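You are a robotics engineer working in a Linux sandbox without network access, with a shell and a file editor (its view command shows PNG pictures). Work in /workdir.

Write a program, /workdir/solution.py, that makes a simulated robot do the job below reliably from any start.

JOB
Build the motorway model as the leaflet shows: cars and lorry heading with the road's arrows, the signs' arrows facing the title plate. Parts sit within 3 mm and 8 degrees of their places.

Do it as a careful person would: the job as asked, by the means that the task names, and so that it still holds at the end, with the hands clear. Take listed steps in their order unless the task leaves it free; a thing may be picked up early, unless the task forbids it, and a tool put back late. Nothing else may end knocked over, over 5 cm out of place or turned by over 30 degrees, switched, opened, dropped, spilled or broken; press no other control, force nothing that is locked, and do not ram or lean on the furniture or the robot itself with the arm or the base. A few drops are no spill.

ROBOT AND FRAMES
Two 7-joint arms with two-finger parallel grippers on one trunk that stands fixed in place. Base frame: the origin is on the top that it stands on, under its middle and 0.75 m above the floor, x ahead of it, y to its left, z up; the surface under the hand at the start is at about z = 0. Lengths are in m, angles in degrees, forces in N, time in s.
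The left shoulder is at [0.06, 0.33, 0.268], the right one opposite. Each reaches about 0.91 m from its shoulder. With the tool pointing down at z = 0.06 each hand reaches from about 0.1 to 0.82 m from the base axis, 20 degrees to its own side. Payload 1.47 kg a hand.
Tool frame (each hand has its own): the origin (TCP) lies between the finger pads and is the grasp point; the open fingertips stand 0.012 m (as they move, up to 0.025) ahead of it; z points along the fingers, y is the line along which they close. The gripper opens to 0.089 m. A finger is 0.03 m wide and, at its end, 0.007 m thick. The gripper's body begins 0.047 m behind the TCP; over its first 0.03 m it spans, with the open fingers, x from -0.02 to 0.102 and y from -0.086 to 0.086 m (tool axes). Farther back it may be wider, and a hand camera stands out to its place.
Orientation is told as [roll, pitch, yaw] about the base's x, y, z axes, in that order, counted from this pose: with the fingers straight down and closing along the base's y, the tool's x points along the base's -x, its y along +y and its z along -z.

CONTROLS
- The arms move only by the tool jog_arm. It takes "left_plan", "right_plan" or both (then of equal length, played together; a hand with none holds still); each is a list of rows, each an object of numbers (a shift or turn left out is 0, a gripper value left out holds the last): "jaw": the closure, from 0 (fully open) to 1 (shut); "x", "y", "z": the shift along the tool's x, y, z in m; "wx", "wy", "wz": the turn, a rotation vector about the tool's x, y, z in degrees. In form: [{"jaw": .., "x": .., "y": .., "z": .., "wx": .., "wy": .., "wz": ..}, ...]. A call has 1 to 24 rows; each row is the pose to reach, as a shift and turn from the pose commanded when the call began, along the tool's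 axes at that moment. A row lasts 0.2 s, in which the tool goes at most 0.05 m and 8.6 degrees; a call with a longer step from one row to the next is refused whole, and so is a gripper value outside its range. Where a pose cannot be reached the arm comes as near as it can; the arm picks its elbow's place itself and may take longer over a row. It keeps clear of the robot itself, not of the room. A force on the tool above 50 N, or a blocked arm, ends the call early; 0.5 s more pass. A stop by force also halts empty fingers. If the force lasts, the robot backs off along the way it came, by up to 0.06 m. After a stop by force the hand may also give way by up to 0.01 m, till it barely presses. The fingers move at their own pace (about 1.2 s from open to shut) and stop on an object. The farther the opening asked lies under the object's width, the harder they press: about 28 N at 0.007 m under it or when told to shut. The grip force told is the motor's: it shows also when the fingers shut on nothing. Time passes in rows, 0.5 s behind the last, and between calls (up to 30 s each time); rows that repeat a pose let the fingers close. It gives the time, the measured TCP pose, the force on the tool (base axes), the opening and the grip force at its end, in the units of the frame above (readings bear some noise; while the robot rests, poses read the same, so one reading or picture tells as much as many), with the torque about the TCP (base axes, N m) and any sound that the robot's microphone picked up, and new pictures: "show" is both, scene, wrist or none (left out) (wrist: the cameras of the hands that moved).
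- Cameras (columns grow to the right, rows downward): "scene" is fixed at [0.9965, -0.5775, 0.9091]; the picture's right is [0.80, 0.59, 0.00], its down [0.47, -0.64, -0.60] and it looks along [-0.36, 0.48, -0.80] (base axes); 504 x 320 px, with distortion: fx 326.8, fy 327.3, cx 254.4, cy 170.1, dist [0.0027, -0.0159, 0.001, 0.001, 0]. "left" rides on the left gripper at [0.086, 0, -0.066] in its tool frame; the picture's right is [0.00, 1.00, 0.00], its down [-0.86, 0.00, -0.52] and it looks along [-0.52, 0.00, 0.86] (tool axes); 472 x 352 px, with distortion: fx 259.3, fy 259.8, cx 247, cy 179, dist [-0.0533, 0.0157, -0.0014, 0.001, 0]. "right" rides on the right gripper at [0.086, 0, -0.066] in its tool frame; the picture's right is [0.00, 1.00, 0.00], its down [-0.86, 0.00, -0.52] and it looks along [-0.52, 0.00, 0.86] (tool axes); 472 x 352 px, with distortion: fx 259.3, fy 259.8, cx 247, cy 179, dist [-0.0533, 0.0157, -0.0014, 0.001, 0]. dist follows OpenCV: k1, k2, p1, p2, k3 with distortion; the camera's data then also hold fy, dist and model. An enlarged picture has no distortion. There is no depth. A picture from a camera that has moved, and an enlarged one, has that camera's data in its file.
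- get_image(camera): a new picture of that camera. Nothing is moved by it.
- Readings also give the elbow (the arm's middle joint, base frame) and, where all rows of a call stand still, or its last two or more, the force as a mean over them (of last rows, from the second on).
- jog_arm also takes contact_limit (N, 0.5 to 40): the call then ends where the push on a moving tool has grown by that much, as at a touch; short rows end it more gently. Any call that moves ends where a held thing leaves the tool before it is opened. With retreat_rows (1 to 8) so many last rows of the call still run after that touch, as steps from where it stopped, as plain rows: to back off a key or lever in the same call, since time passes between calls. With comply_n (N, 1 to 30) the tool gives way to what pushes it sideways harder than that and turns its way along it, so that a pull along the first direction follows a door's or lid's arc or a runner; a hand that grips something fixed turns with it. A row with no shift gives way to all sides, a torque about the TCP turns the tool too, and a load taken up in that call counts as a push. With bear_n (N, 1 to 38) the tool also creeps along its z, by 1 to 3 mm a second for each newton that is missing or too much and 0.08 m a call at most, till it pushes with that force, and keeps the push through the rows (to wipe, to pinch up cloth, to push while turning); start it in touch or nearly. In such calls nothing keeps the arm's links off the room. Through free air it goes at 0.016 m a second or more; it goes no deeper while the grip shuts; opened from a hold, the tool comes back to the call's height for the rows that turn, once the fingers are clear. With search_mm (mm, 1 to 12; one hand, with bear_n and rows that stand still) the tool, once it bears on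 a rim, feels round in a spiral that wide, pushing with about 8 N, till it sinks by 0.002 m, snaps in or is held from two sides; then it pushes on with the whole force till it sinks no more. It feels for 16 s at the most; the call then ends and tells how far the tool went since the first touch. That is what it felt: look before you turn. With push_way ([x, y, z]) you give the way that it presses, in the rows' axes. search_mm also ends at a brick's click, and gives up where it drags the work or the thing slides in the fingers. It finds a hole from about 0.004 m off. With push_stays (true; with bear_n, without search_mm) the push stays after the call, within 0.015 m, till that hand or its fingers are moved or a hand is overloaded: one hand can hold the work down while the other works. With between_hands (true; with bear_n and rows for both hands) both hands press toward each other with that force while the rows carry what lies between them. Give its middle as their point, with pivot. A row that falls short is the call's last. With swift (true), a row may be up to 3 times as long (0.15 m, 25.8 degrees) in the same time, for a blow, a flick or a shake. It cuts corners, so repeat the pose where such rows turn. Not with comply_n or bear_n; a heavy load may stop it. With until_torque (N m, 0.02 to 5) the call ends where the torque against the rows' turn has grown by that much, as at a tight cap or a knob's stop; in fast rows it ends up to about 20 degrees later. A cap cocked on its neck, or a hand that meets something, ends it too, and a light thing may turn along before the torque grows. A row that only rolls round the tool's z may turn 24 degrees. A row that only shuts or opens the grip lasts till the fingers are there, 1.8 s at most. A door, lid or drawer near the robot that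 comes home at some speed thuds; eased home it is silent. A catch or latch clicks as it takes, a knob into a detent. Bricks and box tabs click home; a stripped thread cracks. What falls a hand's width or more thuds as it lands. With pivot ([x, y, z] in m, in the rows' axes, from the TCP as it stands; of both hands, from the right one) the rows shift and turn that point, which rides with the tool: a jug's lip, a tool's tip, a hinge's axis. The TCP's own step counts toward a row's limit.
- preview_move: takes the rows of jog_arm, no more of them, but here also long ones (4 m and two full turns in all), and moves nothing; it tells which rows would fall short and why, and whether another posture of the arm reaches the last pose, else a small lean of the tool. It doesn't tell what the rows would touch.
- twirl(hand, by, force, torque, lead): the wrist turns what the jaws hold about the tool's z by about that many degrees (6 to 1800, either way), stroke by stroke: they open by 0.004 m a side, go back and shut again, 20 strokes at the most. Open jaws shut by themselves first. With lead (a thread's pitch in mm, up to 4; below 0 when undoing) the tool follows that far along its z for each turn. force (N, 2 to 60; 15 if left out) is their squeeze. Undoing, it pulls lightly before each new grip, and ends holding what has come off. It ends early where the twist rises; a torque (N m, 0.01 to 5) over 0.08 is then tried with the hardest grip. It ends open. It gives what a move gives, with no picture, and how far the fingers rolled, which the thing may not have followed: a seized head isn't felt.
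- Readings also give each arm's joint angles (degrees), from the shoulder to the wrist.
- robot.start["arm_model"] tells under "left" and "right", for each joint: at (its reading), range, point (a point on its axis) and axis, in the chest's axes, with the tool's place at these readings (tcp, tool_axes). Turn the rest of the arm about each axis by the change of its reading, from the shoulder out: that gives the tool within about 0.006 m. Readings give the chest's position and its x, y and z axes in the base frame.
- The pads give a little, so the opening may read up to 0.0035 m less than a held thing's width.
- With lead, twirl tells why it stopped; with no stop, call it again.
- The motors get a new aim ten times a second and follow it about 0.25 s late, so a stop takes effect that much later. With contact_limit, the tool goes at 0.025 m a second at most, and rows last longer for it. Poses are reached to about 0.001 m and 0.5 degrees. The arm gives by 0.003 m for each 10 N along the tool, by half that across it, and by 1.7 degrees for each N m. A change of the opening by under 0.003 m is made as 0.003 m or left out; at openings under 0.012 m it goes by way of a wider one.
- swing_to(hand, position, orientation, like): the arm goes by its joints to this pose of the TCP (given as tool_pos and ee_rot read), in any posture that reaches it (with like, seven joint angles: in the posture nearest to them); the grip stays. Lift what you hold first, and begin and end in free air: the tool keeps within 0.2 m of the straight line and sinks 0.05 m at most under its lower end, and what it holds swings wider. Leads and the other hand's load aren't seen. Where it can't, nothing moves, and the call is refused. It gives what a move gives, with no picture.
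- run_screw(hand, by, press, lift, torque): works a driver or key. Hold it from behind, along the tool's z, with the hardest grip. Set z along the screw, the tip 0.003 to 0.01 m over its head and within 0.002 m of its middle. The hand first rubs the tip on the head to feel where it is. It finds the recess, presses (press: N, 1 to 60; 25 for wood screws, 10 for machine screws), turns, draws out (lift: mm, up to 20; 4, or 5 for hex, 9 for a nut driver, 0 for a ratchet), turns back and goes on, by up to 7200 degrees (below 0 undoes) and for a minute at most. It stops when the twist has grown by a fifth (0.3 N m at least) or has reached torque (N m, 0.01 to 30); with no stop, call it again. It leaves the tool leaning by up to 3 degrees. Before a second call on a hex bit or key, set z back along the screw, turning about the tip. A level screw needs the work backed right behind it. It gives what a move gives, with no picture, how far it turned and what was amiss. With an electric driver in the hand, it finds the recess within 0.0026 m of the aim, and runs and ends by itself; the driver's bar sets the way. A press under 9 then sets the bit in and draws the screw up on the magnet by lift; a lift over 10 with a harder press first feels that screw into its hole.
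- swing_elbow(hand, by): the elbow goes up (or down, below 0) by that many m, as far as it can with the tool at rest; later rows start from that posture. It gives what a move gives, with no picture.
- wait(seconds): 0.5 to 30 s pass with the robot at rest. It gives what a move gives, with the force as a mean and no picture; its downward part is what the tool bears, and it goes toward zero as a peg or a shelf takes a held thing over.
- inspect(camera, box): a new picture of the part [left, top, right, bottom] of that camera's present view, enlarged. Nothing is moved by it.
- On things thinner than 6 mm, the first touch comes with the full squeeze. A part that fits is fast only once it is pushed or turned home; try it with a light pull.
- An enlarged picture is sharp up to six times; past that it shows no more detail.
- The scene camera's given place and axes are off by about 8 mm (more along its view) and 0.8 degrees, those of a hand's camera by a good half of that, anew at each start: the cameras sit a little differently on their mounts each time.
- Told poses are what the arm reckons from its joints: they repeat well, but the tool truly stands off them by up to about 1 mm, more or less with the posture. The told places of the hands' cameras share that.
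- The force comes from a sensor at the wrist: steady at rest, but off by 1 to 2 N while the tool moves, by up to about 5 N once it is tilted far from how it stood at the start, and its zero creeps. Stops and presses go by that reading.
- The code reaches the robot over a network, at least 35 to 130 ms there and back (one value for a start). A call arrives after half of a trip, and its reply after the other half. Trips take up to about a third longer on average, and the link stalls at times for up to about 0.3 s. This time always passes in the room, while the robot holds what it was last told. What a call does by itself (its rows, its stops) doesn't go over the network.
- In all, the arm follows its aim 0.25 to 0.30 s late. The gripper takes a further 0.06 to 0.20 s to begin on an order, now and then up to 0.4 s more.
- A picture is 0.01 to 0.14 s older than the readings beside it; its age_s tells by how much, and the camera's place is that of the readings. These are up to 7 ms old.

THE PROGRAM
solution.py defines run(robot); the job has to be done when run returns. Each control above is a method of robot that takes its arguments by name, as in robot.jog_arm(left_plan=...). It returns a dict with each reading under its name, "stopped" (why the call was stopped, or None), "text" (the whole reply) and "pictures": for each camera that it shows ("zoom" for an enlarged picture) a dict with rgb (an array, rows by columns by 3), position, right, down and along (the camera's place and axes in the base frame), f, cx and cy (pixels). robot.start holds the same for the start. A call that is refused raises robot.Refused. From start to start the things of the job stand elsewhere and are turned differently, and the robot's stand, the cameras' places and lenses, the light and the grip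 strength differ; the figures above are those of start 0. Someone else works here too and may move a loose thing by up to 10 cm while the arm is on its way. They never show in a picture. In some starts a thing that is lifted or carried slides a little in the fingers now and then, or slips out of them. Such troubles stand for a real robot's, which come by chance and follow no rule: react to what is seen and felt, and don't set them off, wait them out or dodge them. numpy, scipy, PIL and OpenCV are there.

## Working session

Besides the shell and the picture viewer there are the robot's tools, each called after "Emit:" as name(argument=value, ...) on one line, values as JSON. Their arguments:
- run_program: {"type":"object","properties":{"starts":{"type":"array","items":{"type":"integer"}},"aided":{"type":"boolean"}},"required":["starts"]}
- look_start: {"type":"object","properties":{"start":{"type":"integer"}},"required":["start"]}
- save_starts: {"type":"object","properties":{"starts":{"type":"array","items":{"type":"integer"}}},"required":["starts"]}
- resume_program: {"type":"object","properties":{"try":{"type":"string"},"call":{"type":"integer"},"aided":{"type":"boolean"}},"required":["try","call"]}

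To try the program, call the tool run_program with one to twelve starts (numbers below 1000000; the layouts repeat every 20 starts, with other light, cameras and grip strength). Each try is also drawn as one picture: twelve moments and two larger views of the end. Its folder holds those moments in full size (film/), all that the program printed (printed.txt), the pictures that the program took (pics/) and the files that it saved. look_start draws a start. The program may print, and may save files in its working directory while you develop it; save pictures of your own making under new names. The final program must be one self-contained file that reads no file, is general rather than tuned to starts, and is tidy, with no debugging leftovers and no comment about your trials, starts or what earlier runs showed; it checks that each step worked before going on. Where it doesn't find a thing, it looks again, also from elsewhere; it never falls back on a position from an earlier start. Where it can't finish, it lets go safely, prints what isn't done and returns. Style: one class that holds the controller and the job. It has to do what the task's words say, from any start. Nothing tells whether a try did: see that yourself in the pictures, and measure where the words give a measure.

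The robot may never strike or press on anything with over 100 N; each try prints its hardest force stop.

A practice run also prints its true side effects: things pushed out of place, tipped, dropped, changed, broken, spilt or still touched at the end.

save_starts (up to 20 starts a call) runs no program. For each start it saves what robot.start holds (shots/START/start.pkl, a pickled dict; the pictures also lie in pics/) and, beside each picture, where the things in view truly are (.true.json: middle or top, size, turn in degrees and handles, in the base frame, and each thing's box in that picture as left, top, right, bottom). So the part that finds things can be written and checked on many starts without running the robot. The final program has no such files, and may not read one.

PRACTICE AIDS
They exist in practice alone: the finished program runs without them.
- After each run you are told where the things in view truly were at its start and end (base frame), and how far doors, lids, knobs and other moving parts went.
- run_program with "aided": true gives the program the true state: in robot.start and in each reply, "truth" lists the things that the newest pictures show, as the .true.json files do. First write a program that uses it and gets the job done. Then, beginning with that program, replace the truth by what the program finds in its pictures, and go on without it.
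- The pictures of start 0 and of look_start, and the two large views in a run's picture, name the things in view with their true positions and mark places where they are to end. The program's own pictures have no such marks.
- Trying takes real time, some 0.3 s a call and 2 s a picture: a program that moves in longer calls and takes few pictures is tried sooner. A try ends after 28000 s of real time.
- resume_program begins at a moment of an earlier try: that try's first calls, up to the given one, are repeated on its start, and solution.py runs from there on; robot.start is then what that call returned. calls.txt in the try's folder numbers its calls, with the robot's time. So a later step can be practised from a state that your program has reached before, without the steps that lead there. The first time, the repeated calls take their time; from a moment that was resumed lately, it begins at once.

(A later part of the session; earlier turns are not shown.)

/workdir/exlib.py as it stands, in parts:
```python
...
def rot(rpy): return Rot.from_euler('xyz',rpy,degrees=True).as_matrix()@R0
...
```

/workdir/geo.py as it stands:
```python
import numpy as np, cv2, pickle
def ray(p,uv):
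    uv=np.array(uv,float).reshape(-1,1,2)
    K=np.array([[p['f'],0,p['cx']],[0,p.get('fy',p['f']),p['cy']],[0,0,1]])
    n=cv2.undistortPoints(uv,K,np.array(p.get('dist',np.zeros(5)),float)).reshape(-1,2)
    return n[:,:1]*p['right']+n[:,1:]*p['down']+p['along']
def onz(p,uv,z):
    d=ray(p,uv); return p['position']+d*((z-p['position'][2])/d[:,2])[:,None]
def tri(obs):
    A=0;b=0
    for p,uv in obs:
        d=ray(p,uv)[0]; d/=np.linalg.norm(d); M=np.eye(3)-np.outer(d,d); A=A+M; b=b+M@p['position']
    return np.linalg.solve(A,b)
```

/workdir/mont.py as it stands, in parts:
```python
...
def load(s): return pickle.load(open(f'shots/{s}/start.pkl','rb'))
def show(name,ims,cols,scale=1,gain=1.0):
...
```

Emit:
run_program(starts=[0,3], aided=true)

```text
start 0: the program ran to its end; ended at 192 s after 96 calls; force stops 0; side effects: none; picture: runs/005_start0/film.png
truly, at the start (base frame, m): model base middle [0.502, 0.0, 0.018], turned 90.0 degrees; model hedge middle [0.304, 0.236, 0.008], turned 168.0 degrees; model hedge middle [0.384, 0.233, 0.014], turned -176.0 degrees; model hedge middle [0.439, 0.329, 0.014], turned -170.0 degrees; white model car middle [0.61, 0.18, 0.014], turned -168.0 degrees; yellow model car middle [0.588, 0.327, 0.014], turned 30.0 degrees; red model car middle [0.705, 0.067, 0.009], turned 14.0 degrees; model lorry middle [0.459, 0.512, 0.018], turned 44.0 degrees; model container middle [0.709, 0.288, 0.012], turned -44.0 degrees; model tree middle [0.514, 0.334, 0.034], turned -160.0 degrees; model tree middle [0.624, 0.242, 0.034], turned 134.0 degrees; model tree middle [0.626, 0.567, 0.015], turned -168.0 degrees; gantry post middle [0.547, -0.51, 0.038], turned -109.0 degrees; model street lamp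 middle [0.597, -0.315, 0.051], turned 151.0 degrees; gantry post middle [0.54, -0.291, 0.044], turned -70.0 degrees; model street lamp middle [0.597, -0.39, 0.051], turned 169.0 degrees
truly, at the end (base frame, m): model base middle [0.502, 0.0, 0.018], turned 90.0 degrees; model hedge middle [0.304, 0.236, 0.008], turned 168.0 degrees; model hedge middle [0.384, 0.233, 0.014], turned -176.0 degrees; model hedge middle [0.439, 0.329, 0.014], turned -170.0 degrees; white model car middle [0.61, 0.18, 0.014], turned -168.0 degrees; yellow model car middle [0.588, 0.327, 0.014], turned 30.0 degrees; red model car middle [0.705, 0.067, 0.009], turned 14.0 degrees; model lorry middle [0.459, 0.512, 0.018], turned 44.0 degrees; model container middle [0.709, 0.288, 0.012], turned -44.0 degrees; model tree middle [0.514, 0.334, 0.034], turned -160.0 degrees; model tree middle [0.624, 0.242, 0.034], turned 134.0 degrees; model tree middle [0.626, 0.567, 0.015], turned -168.0 degrees; gantry post middle [0.547, -0.51, 0.038], turned -109.0 degrees; model street lamp middle [0.597, -0.315, 0.051], turned 151.0 degrees; gantry post middle [0.54, -0.291, 0.044], turned -70.0 degrees; model street lamp middle [0.597, -0.39, 0.051], turned 169.0 degrees
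T 2.4 real 2.6 qerr [ 1.  0. -1. -0.  1.  0. -1.] perr [-0.1  0.5  0.4] None
  pic lorry 8.3
left dq 185 T 4.7 real 5.2 qerr [-5. -0.  5.  0. -0. -0.  0.] perr [-0.3 -0.5 -0.1] None
  pic hedge 5.9
left dq 211 T 5.2 real 4.2 qerr [ 3.  0. -3. -0.  1. -0. -1.] perr [-0.2  0.1 -0.2] None
  pic hedge 1.0
left dq 208 T 5.1 real 4.8 qerr [ 2. -0. -2.  0. -0. -0.  0.] perr [0.1 0.4 0.2] None
  pic survey 6.4
left dq 47 T 2.0 real 2.1 qerr [ 3.  0. -4. -0.  1.  0. -1.] perr [ 0.3  0.3 -0.5] None
  pic survey 7.2
left dq 326 T 7.4 real 5.8 qerr [ 5.  0. -6. -0.  1.  0. -1.] perr [ 0.  -0.1  0.1] None
  pic survey 6.9
left dq 25 T 1.5 real 1.7 qerr [-0. -0.  0.  0. -0.  0. -0.] perr [-0.3  0.   0.3] None
right dq 281 T 6.4 real 4.9 qerr [-6.  0.  6.  0. -1.  0.  0.] perr [-0.  -0.4  0.2] None
  pic base 6.4
right dq 261 T 6.1 real 4.4 qerr [ 3.  0. -3. -0.  0.  0. -0.] perr [-0.1  0.2  0.3] None
  pic base 7.3
right dq 79 T 2.6 real 1.8 qerr [-1. -0.  1.  0. -1. -0.  0.] perr [ 0.1 -0.1  0. ] None
  pic base 7.6
right dq 92 T 2.9 real 2.6 qerr [-0.  0.  0.  0. -0. -0.  0.] perr [-0.2  0.  -0.1] None
  pic base 6.3
right dq 213 T 5.1 real 4.8 qerr [ 10.   0. -10.  -0.  -1.   0.   1.] perr [-0.5 -0.3  0.2] None
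  pic beamA 6.6
right dq 167 T 4.4 real 3.1 qerr [-2. -0.  2.  0. -1. -0.  1.] perr [-0.1 -0.3  0.2] None
  pic beamA 6.2
right dq 51 T 2.0 real 1.5 qerr [ 4. -0. -4.  0.  1. -0. -0.] perr [-0.5  0.2  0. ] None
  pic beamA 7.0
right dq 115 T 3.3 real 3.6 qerr [-2.  0.  1. -0.  0.  0. -0.] perr [-0.4  0.3  0. ] None
  pic beamB 7.0
right dq 157 T 4.1 real 3.7 qerr [ 0.  0. -0. -0.  0.  0. -0.] perr [ 0.2 -0.1 -0.1] None
  pic beamB 6.4
right dq 169 T 4.4 real 3.3 qerr [-2. -0.  2.  0. -0. -0.  0.] perr [0.1 0.5 0.1] None
  pic orange 6.4
right dq 306 T 7.0 real 4.9 qerr [-0. -0.  0.  0. -0. -0.  0.] perr [-0.2 -0.2 -0.1] None
  pic orange 6.1
right dq 97 T 2.9 real 2.3 qerr [ 1.  0. -2. -0.  1.  0. -0.] perr [-0.1  0.4 -0.3] None
  pic orange 6.6
right dq 65 T 2.5 real 1.8 qerr [-0.  0.  0. -0. -0.  0.  0.] perr [0.2 0.2 0. ] None
  pic orange 6.0
right dq 64 T 2.5 real 1.8 qerr [ 1.  0. -1.  0.  0. -0. -0.] perr [-0.4 -0.3  0.1] None
  pic green 0.7
right dq 135 T 3.7 real 2.7 qerr [-3. -0.  4.  0.  1. -0. -1.] perr [-0.5  0.4 -0.1] None
  pic green 6.1
right dq 135 T 3.6 real 2.7 qerr [ 1.  0. -1. -0.  1.  0. -1.] perr [-0.6 -0.4 -0. ] None
  pic blue 1.1
right dq 143 T 3.8 real 2.8 qerr [-5. -0.  5.  0.  1. -0. -0.] perr [-0.6  0.3 -0.2] None
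  pic blue 0.7

start 3: the program ran to its end; ended at 159 s after 93 calls; force stops 0; side effects: none; picture: runs/005_start3/film.png
truly, at the start (base frame, m): model base middle [0.502, 0.0, 0.018], turned 90.0 degrees; model hedge middle [0.44, 0.357, 0.014], turned -116.0 degrees; model hedge middle [0.365, 0.252, 0.014], turned -98.0 degrees; model hedge middle [0.444, 0.241, 0.014], turned 49.0 degrees; white model car middle [0.603, 0.452, 0.011], turned 79.0 degrees; yellow model car middle [0.58, 0.36, 0.014], turned -97.0 degrees; red model car middle [0.495, 0.367, 0.014], turned 174.0 degrees; model lorry middle [0.282, 0.369, 0.018], turned 16.0 degrees; model container middle [0.679, 0.377, 0.019], turned 71.0 degrees; model tree middle [0.518, 0.245, 0.034], turned -88.0 degrees; model tree middle [0.533, 0.433, 0.034], turned 90.0 degrees; model tree middle [0.667, 0.157, 0.034], turned -179.0 degrees; gantry post middle [0.585, -0.492, 0.038], turned -117.0 degrees; model street lamp middle [0.597, -0.315, 0.051], turned 151.0 degrees; gantry post middle [0.506, -0.492, 0.009], turned -6.0 degrees; model street lamp middle [0.597, -0.39, 0.051], turned 169.0 degrees
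truly, at the end (base frame, m): model base middle [0.502, 0.0, 0.018], turned 90.0 degrees; model hedge middle [0.44, 0.357, 0.014], turned -115.0 degrees; model hedge middle [0.365, 0.252, 0.014], turned -98.0 degrees; model hedge middle [0.444, 0.241, 0.014], turned 49.0 degrees; white model car middle [0.603, 0.452, 0.011], turned 79.0 degrees; yellow model car middle [0.58, 0.36, 0.014], turned -97.0 degrees; red model car middle [0.495, 0.367, 0.014], turned 174.0 degrees; model lorry middle [0.282, 0.369, 0.018], turned 16.0 degrees; model container middle [0.679, 0.377, 0.019], turned 71.0 degrees; model tree middle [0.518, 0.245, 0.034], turned -88.0 degrees; model tree middle [0.533, 0.433, 0.034], turned 90.0 degrees; model tree middle [0.667, 0.157, 0.034], turned -178.0 degrees; gantry post middle [0.585, -0.492, 0.038], turned -117.0 degrees; model street lamp middle [0.597, -0.315, 0.051], turned 151.0 degrees; gantry post middle [0.506, -0.492, 0.009], turned -6.0 degrees; model street lamp middle [0.597, -0.39, 0.051], turned 169.0 degrees
  1.  0.  0. -0. -0.] perr [ 0.  -0.5 -0.4] None
left dq 1 T 0.8 real 1.6 qerr [ 1.  0. -1. -0. -0. -0.  0.] perr [ 0.  -0.3  0.2] None
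left dq 71 T 2.3 real 2.4 qerr [-3.  0.  2. -0.  1.  0. -1.] perr [0.1 0.9 0. ] None
right dq 10 T 1.7 real 1.8 qerr [ 4. -0. -4.  0.  0. -0. -0.] perr [-0.9  1.2  0.2] None
touch 0 0.0888 [0.501, -0.2204, 0.0186] [0.1, 0.3, 1.1] stopped in row 11 (right hand): the force on the tool changed by as much as was asked; the commanded pose now lies on the row's line, as far along as the tool got 2.6999999999999886 3.0671095848083496
touch 0.4 0.0536 [0.5004, -0.2199, 0.0283] [0.0, 0.3, 1.2] stopped in row 7 (right hand): the force on the tool changed by as much as was asked; the commanded pose now lies on the row's line, as far along as the tool got 2.0 2.348306894302368
touch 0.6 0.0357 [0.4997, -0.2198, 0.0308] [-0.1, 0.3, 1.1] stopped in row 7 (right hand): the force on the tool changed by as much as was asked; the commanded pose now lies on the row's line, as far along as the tool got 1.9000000000000057 2.599769115447998
touch 0.8 0.0176 [0.5003, -0.2196, 0.0313] [0.0, 0.2, 0.8] stopped in row 7 (right hand): the force on the tool changed by as much as was asked; the commanded pose now lies on the row's line, as far along as the tool got 1.9000000000000057 3.303239107131958
touch 0.9 0.0092 [0.5002, -0.2203, 0.0312] [0.1, 0.2, 0.7] stopped in row 7 (right hand): the force on the tool changed by as much as was asked; the commanded pose now lies on the row's line, as far along as the tool got 1.9000000000000057 2.1358160972595215
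t: 156.8
left_tool_pos: [0.4002, 0.4505, 0.3302]
left_ee_rot: [0.1, 0.1, -20.1]
left_ft_force: [0.0, 0.1, -0.4]
left_moment: [-0.01, 0.0, -0.01]
left_grip_width: 0.0888
left_gripper_force: 0.0
left_joint angles: [-22.3, -22.9, 2.4, 122.6, 0.8, 80.3, 139.7]
left_elbow: [0.0, 0.3031, 0.5579]
right_tool_pos: [0.5002, -0.2203, 0.0312]
right_ee_rot: [-0.1, -0.1, 90.1]
right_ft_force: [0.1, 0.2, 0.7]
right_moment: [-0.03, 0.0, 0.0]
right_grip_width: 0.0092
right_gripper_force: 0.1
right_joint angles: [14.4, 17.0, -0.4, 132.3, 0.3, 30.6, 103.6]
right_elbow: [0.192, -0.297, 0.5329]
right joints allow a turn about the tool's z of: [110.0, -320.0]
chest position: [-0.0001, 0.0001, 0.2682]
chest axes: [[1.0, 0.0, 0.0], [0.0, 1.0, 0.0], [0.0, 0.0, 1.0]]
stopped in row 7 (right hand): the force on the tool changed by as much as was asked; the commanded pose now lies on the row's line, as far along as the tool got
```

```bash
cd /workdir; head -3 runs/005_start0/printed.txt; grep -E "^[01]" runs/005_start3/printed.txt; cat >> geo.py <<'E'
def logs():
    return {k:pickle.load(open(f'runs/005_start{k}/log.pkl','rb')) for k in (0,3)}
def lab(im,t):
    im=im.copy(); cv2.putText(im,str(t),(3,14),0,0.5,(255,255,0),1); return im
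E
python3 -c "
from geo import *; from mont import *
L=logs()
for k in L: print(k,[(i,e['tag']) for i,e in enumerate(L[k])])
show('a',[lab(L[0][i]['pic']['rgb'],i) for i in range(5,21)],4,1,1.3)
"
```

```text
right dq 273 T 6.2 real 8.9 qerr [ 1.  0. -0. -0. -0.  0.  1.] perr [ 0.4 -0.1  0.1] None
left dq 30 T 1.6 real 3.0 qerr [-1.  0.  1.  0. -0. -0.  0.] perr [ 0.2 -0.2 -0.2] None
  pic base 1.2
0 0.0888 113.8
0.5 0.0441 115.3
0.8 0.0181 116.5
1 0.0 117.7
0 [(0, 'base'), (1, 'base'), (2, 'base'), (3, 'base'), (4, 'base'), (5, 'plate'), (6, 'white'), (7, 'white'), (8, 'white'), (9, 'white'), (10, 'red'), (11, 'red'), (12, 'cont'), (13, 'cont'), (14, 'cont'), (15, 'tree'), (16, 'tree'), (17, 'lytree'), (18, 'lytree'), (19, 'lytree'), (20, 'lorry'), (21, 'lorry'), (22, 'lorry'), (23, 'lorry'), (24, 'lorry'), (25, 'hedge'), (26, 'hedge'), (27, 'survey'), (28, 'survey'), (29, 'survey'), (30, 'base'), (31, 'base'), (32, 'base'), (33, 'base'), (34, 'beamA'), (35, 'beamA'), (36, 'beamA'), (37, 'beamB'), (38, 'beamB'), (39, 'orange'), (40, 'orange'), (41, 'orange'), (42, 'orange'), (43, 'green'), (44, 'green'), (45, 'blue'), (46, 'blue')]
3 [(0, 'base'), (1, 'base'), (2, 'base'), (3, 'base'), (4, 'base'), (5, 'basetop'), (6, 'basetop'), (7, 'basetop'), (8, 'basetop'), (9, 'peg'), (10, 'peg'), (11, 'peg'), (12, 'peg'), (13, 'peg'), (14, 'post'), (15, 'post'), (16, 'post'), (17, 'lypost'), (18, 'lypost'), (19, 'lamp'), (20, 'lamp'), (21, 'lamp'), (22, 'lamp'), (23, 'survey'), (24, 'survey'), (25, 'survey'), (26, 'survey'), (27, 'leaflet'), (28, 'gripside'), (29, 'gripside'), (30, 'gripfront'), (31, 'gripfront'), (32, 'gripopen'), (33, 'fingers')]
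```

View /workdir/v/a.png

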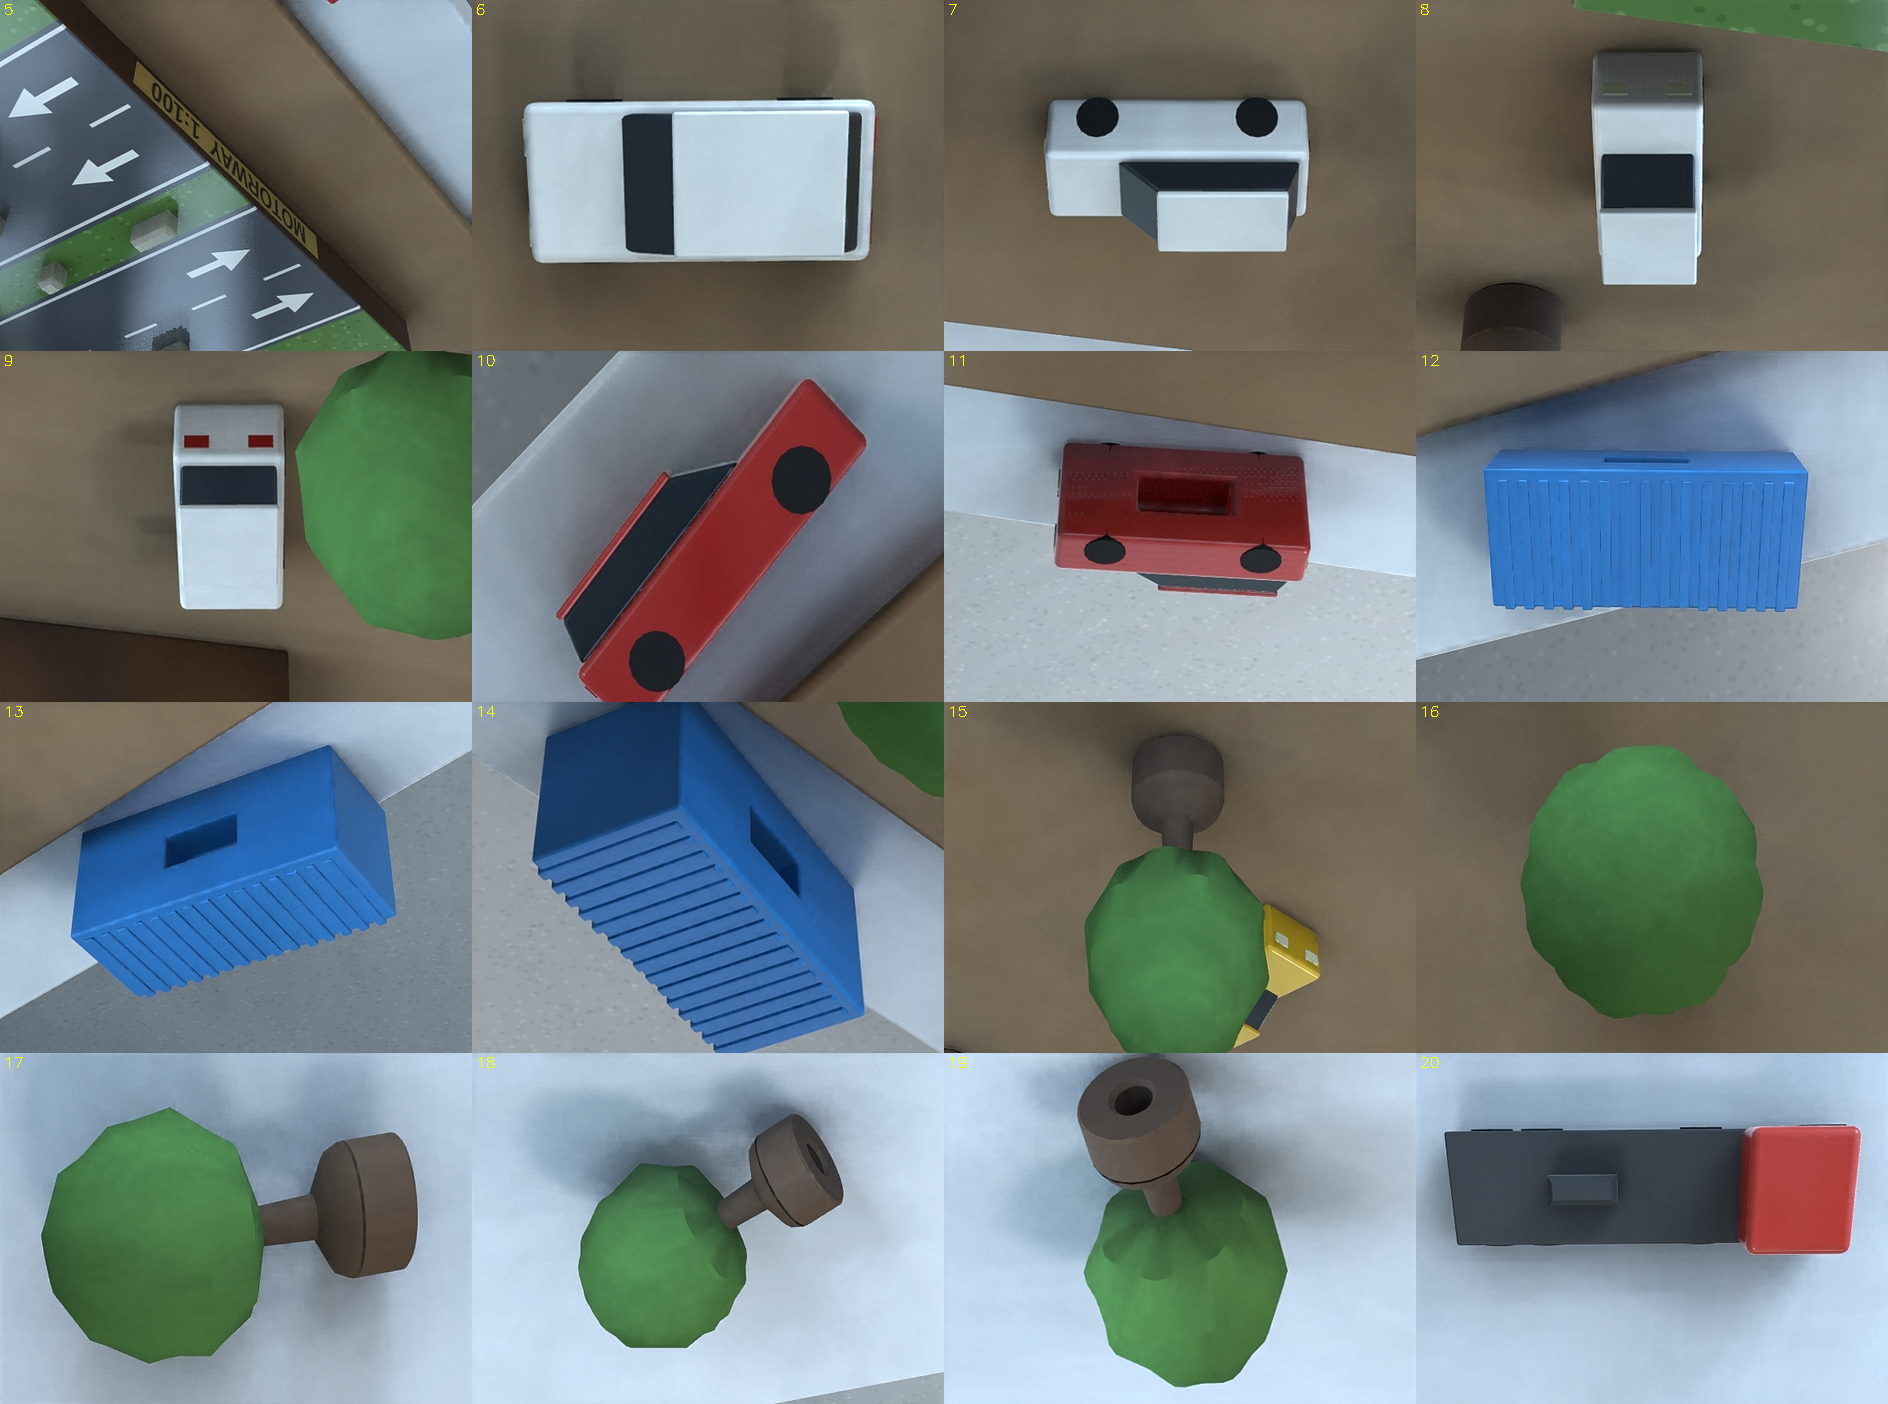

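```bash
cd /workdir; python3 -c "
from geo import *; from mont import *
L=logs()
show('a',[lab(L[0][i]['pic']['rgb'],i) for i in [21,22,24,25,26,34,35,36,37,38,39,40,41,42,43,45]],4,1,1.3)
show('b',[lab(L[3][i]['pic']['rgb'],i) for i in [5,9,10,11,12,14,15,17,18,19,20,21,28,29,30,32]],4,1,1.15)
"
```

```text
(no output)
```

View /workdir/v/a.png

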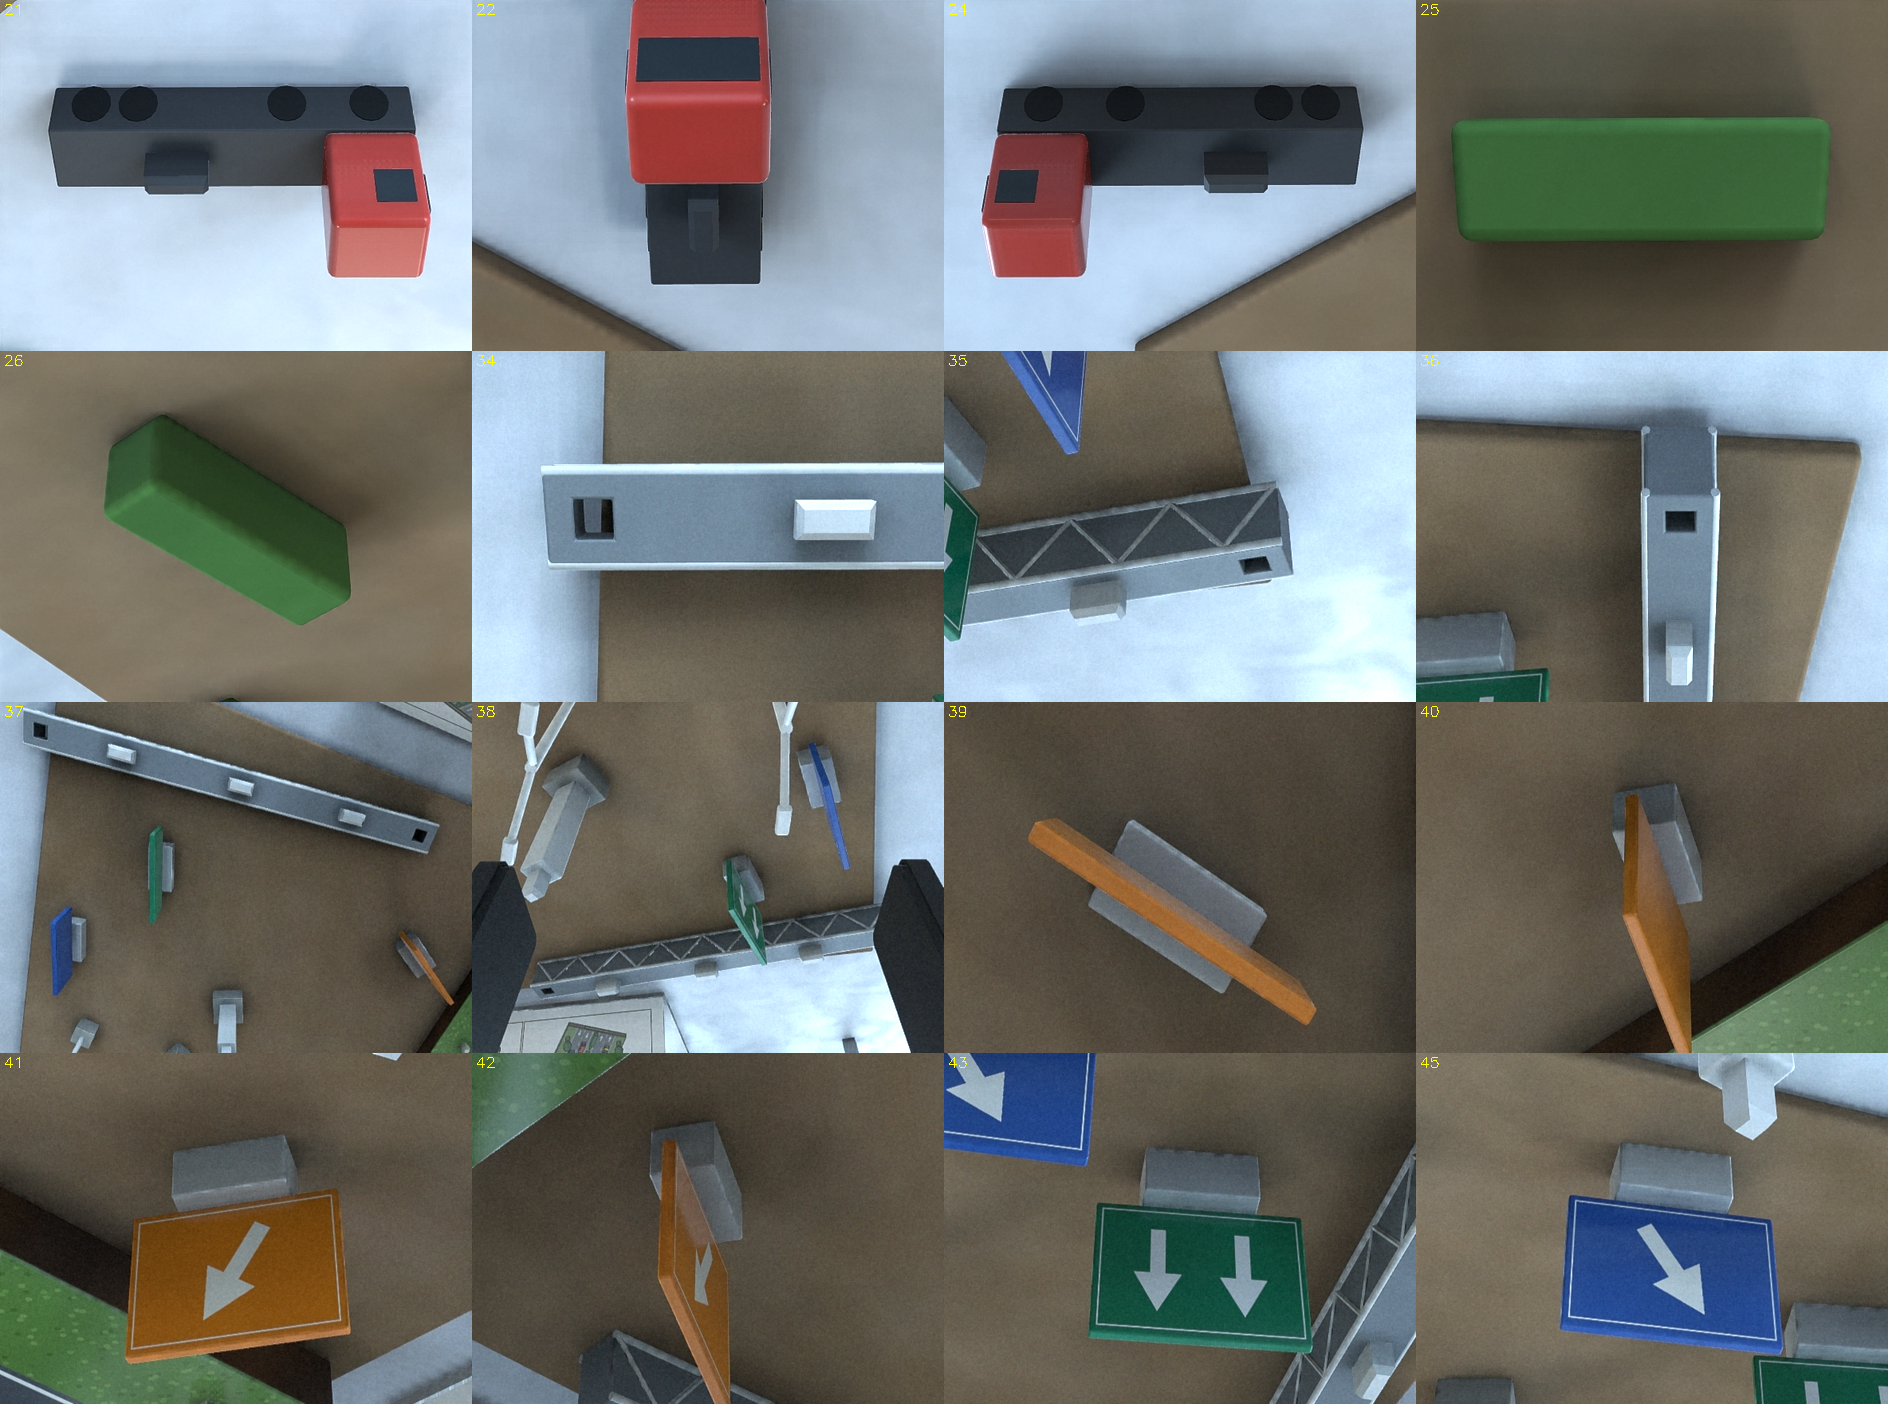

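View /workdir/v/b.png

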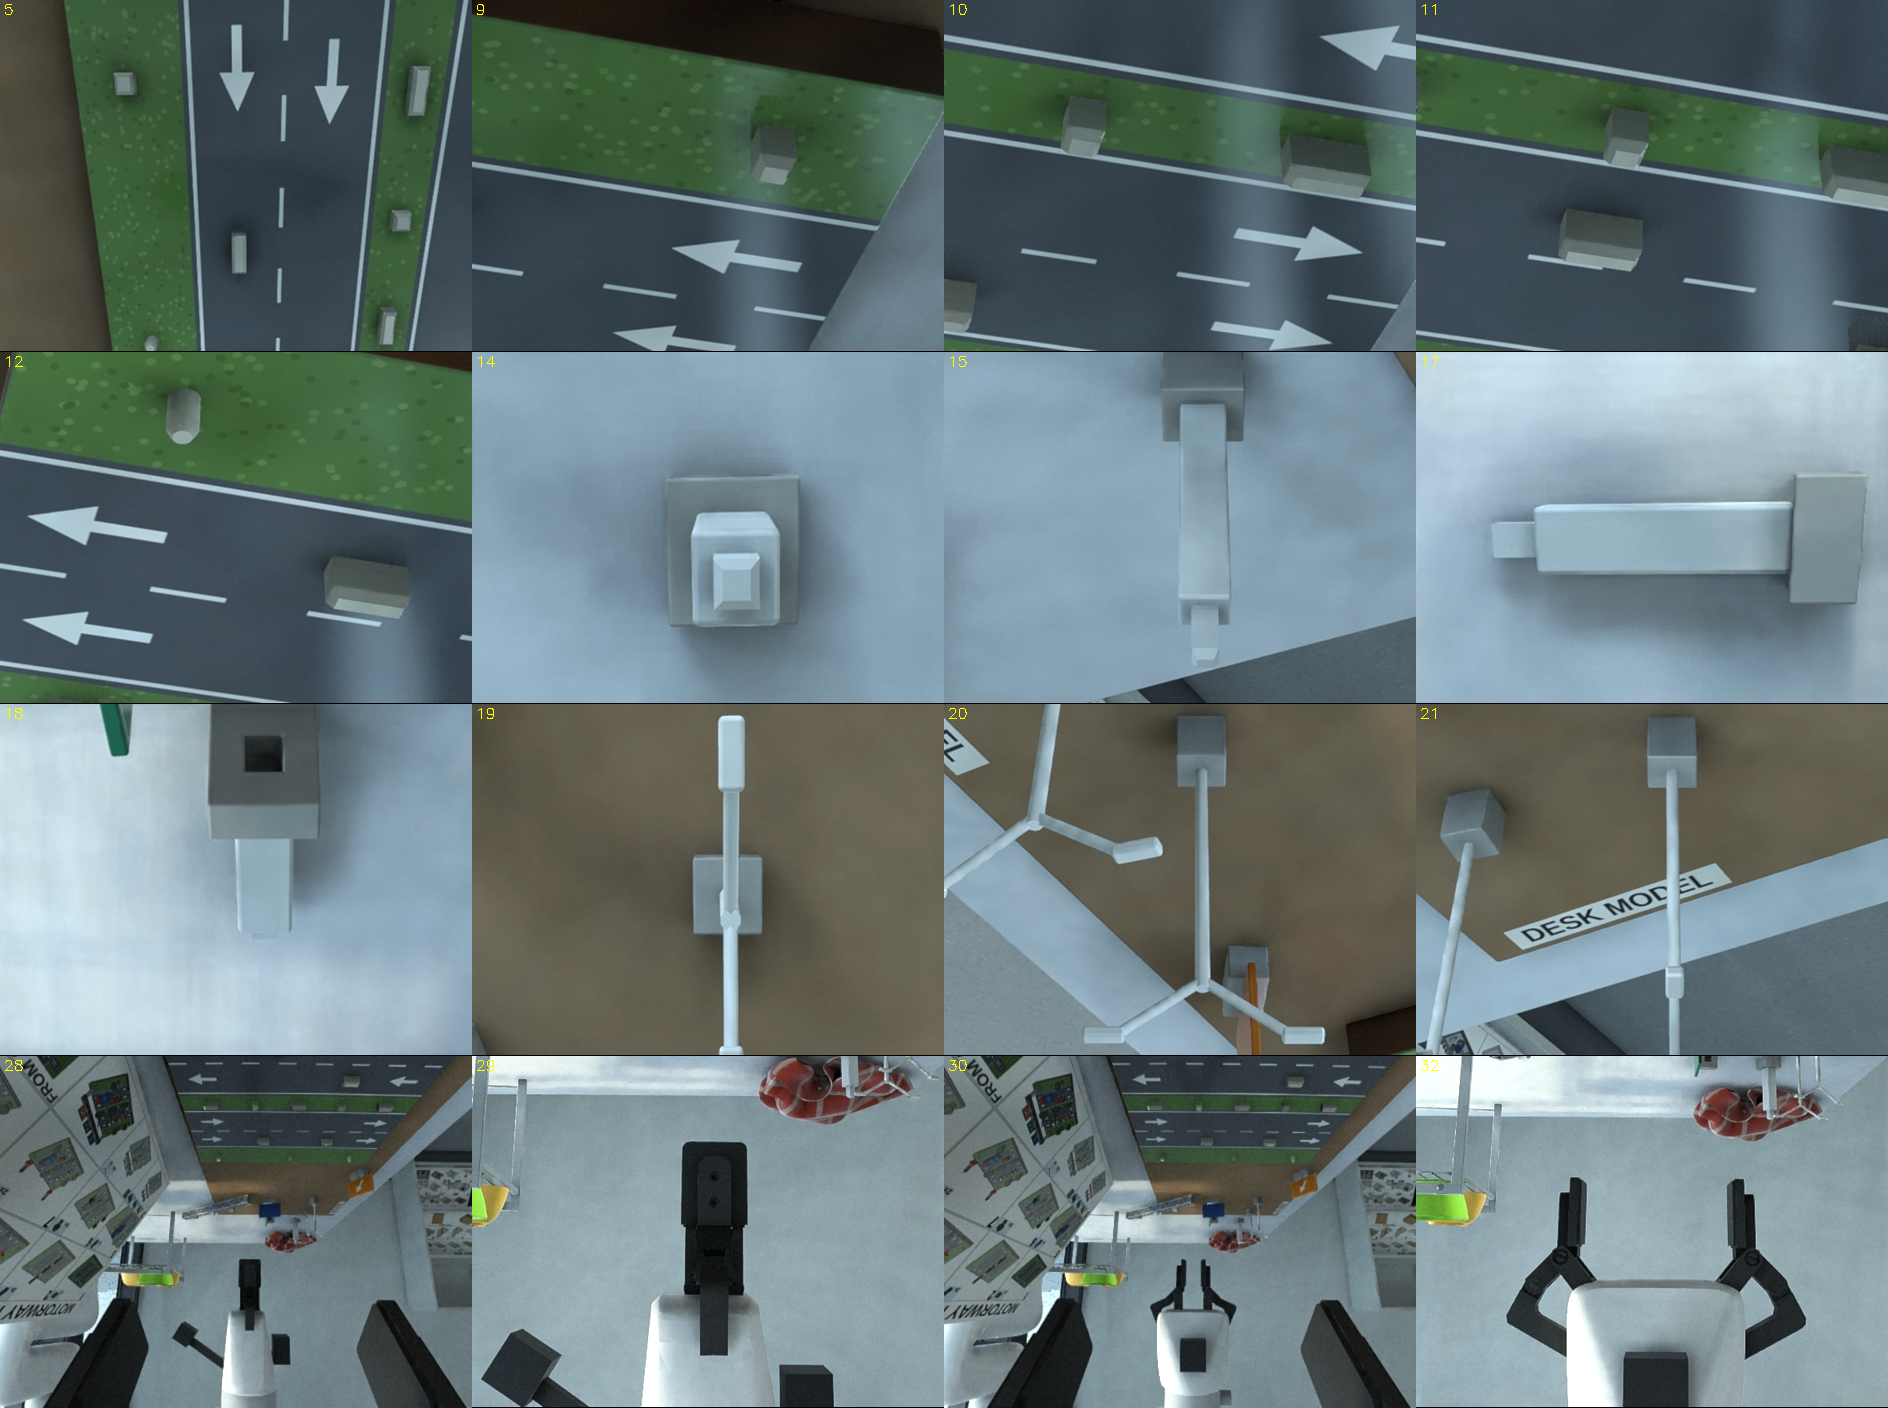

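```bash
cd /workdir; cat >> geo.py <<'E'
def proj(p,X):
    q=(np.asarray(X)-p['position'])@np.array([p['right'],p['down'],p['along']]).T
    x,y=q[...,0]/q[...,2],q[...,1]/q[...,2]
    if 'dist' in p:
        k1,k2,p1,p2,k3=p['dist']; r=x*x+y*y; g=1+r*(k1+r*(k2+r*k3))
        x,y=x*g+2*p1*x*y+p2*(r+2*x*x),y*g+p1*(r+2*y*y)+2*p2*x*y
    return np.stack([x*p['f']+p['cx'],y*p.get('fy',p['f'])+p['cy']],-1)
def ortho(p,o,ex,ey,xr,yr,res,grid=10,gain=1.3):
    "picture of the plane o+ex*x+ey*y (mm ranges), y up"
    xs=np.arange(xr[0],xr[1],res); ys=np.arange(yr[1],yr[0],-res)
    X=np.array(o)+1e-3*(xs[None,:,None]*np.array(ex)+ys[:,None,None]*np.array(ey))
    uv=proj(p,X).astype(np.float32); im=cv2.remap(p['rgb'],uv[...,0],uv[...,1],cv2.INTER_CUBIC)
    im=np.clip(im*gain,0,255).astype(np.uint8)
    if grid:
        for x in np.arange(np.ceil(xr[0]/grid)*grid,xr[1],grid):
            u=int(round((x-xr[0])/res)); cv2.line(im,(u,0),(u,6),(255,255,0)); cv2.putText(im,'%d'%x,(u-8,17),0,0.33,(255,255,0))
            for y in np.arange(np.ceil(yr[0]/grid)*grid,yr[1],grid): cv2.circle(im,(u,int(round((yr[1]-y)/res))),1,(255,0,255),-1)
        for y in np.arange(np.ceil(yr[0]/grid)*grid,yr[1],grid):
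            v=int(round((yr[1]-y)/res)); cv2.putText(im,'%d'%y,(1,v+3),0,0.33,(255,255,0))
    return im
E
python3 -c "
from geo import *; from mont import *
from exlib import rot
np.set_printoptions(precision=4,suppress=True)
L=logs()
for k,i in [(0,0),(0,1),(0,2),(0,3),(0,27),(0,30),(0,31),(0,32),(3,0),(3,1),(3,2),(3,28)]:
    e=L[k][i]; p=e['pic']; h=e['cam']; R=rot(e['st'][h+'_ee_rot'])
    print(k,h,R.T@(p['position']-e['st'][h+'_tool_pos']),R.T@p['right'],R.T@p['along'],p['f'],p['cx'],p['cy'])
show('a',[ortho(L[3][0]['pic'],[.502,0,.022],[0,1,0],[-1,0,0],(-140,140),(-140,140),.28,20),ortho(L[3][2]['pic'],[.502,0,.022],[0,1,0],[-1,0,0],(-140,140),(-140,140),.28,20)],2,1)
"
```

```text
0 left [ 0.0859  0.0002 -0.066 ] [-0.002   1.     -0.0006] [-0.518  -0.0006  0.8554] 324.9 236.1 211.7
0 left [ 0.0865  0.0006 -0.0653] [-0.0017  1.      0.0004] [-0.5163 -0.0013  0.8565] 324.9 237.4 210.9
0 left [ 0.087  -0.0005 -0.066 ] [-0.0004  1.      0.0005] [-0.5171 -0.0006  0.8559] 324.9 236.1 211.3
0 left [ 0.0862 -0.0007 -0.0655] [-0.0011  1.     -0.0007] [-0.517   0.0001  0.8561] 325.0 234.9 211.7
0 left [ 0.0853  0.0003 -0.0658] [-0.0012  1.     -0.0005] [-0.517  -0.0002  0.8561] 324.6 236.5 152.6
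0 right [ 0.087   0.     -0.0673] [-0.0015  1.     -0.0012] [-0.5173  0.0003  0.8559] 325.0 235.8 211.4
0 right [ 0.0865  0.0005 -0.0674] [-0.0017  1.     -0.0001] [-0.5172 -0.0008  0.8558] 324.9 236.6 211.7
0 right [ 0.086   0.0002 -0.0675] [-0.0026  1.      0.0014] [-0.5172 -0.0026  0.8559] 324.9 236.7 209.9
3 right [ 0.0864 -0.0005 -0.0673] [ 0.0008  1.     -0.0016] [-0.5174  0.0018  0.8558] 325.1 235.2 211.3
3 right [ 0.0863 -0.0005 -0.0672] [0.0012 1.     0.0002] [-0.5181  0.0004  0.8553] 324.9 237.1 211.0
3 right [ 0.0867 -0.0001 -0.0672] [-0.0001  1.      0.0002] [-0.5167 -0.0004  0.8562] 325.0 237.0 211.5
3 left [ 0.0869 -0.0006 -0.0657] [ 0.0009  1.     -0.    ] [-0.5161  0.0006  0.8566] 259.3 247.0 179.0
```

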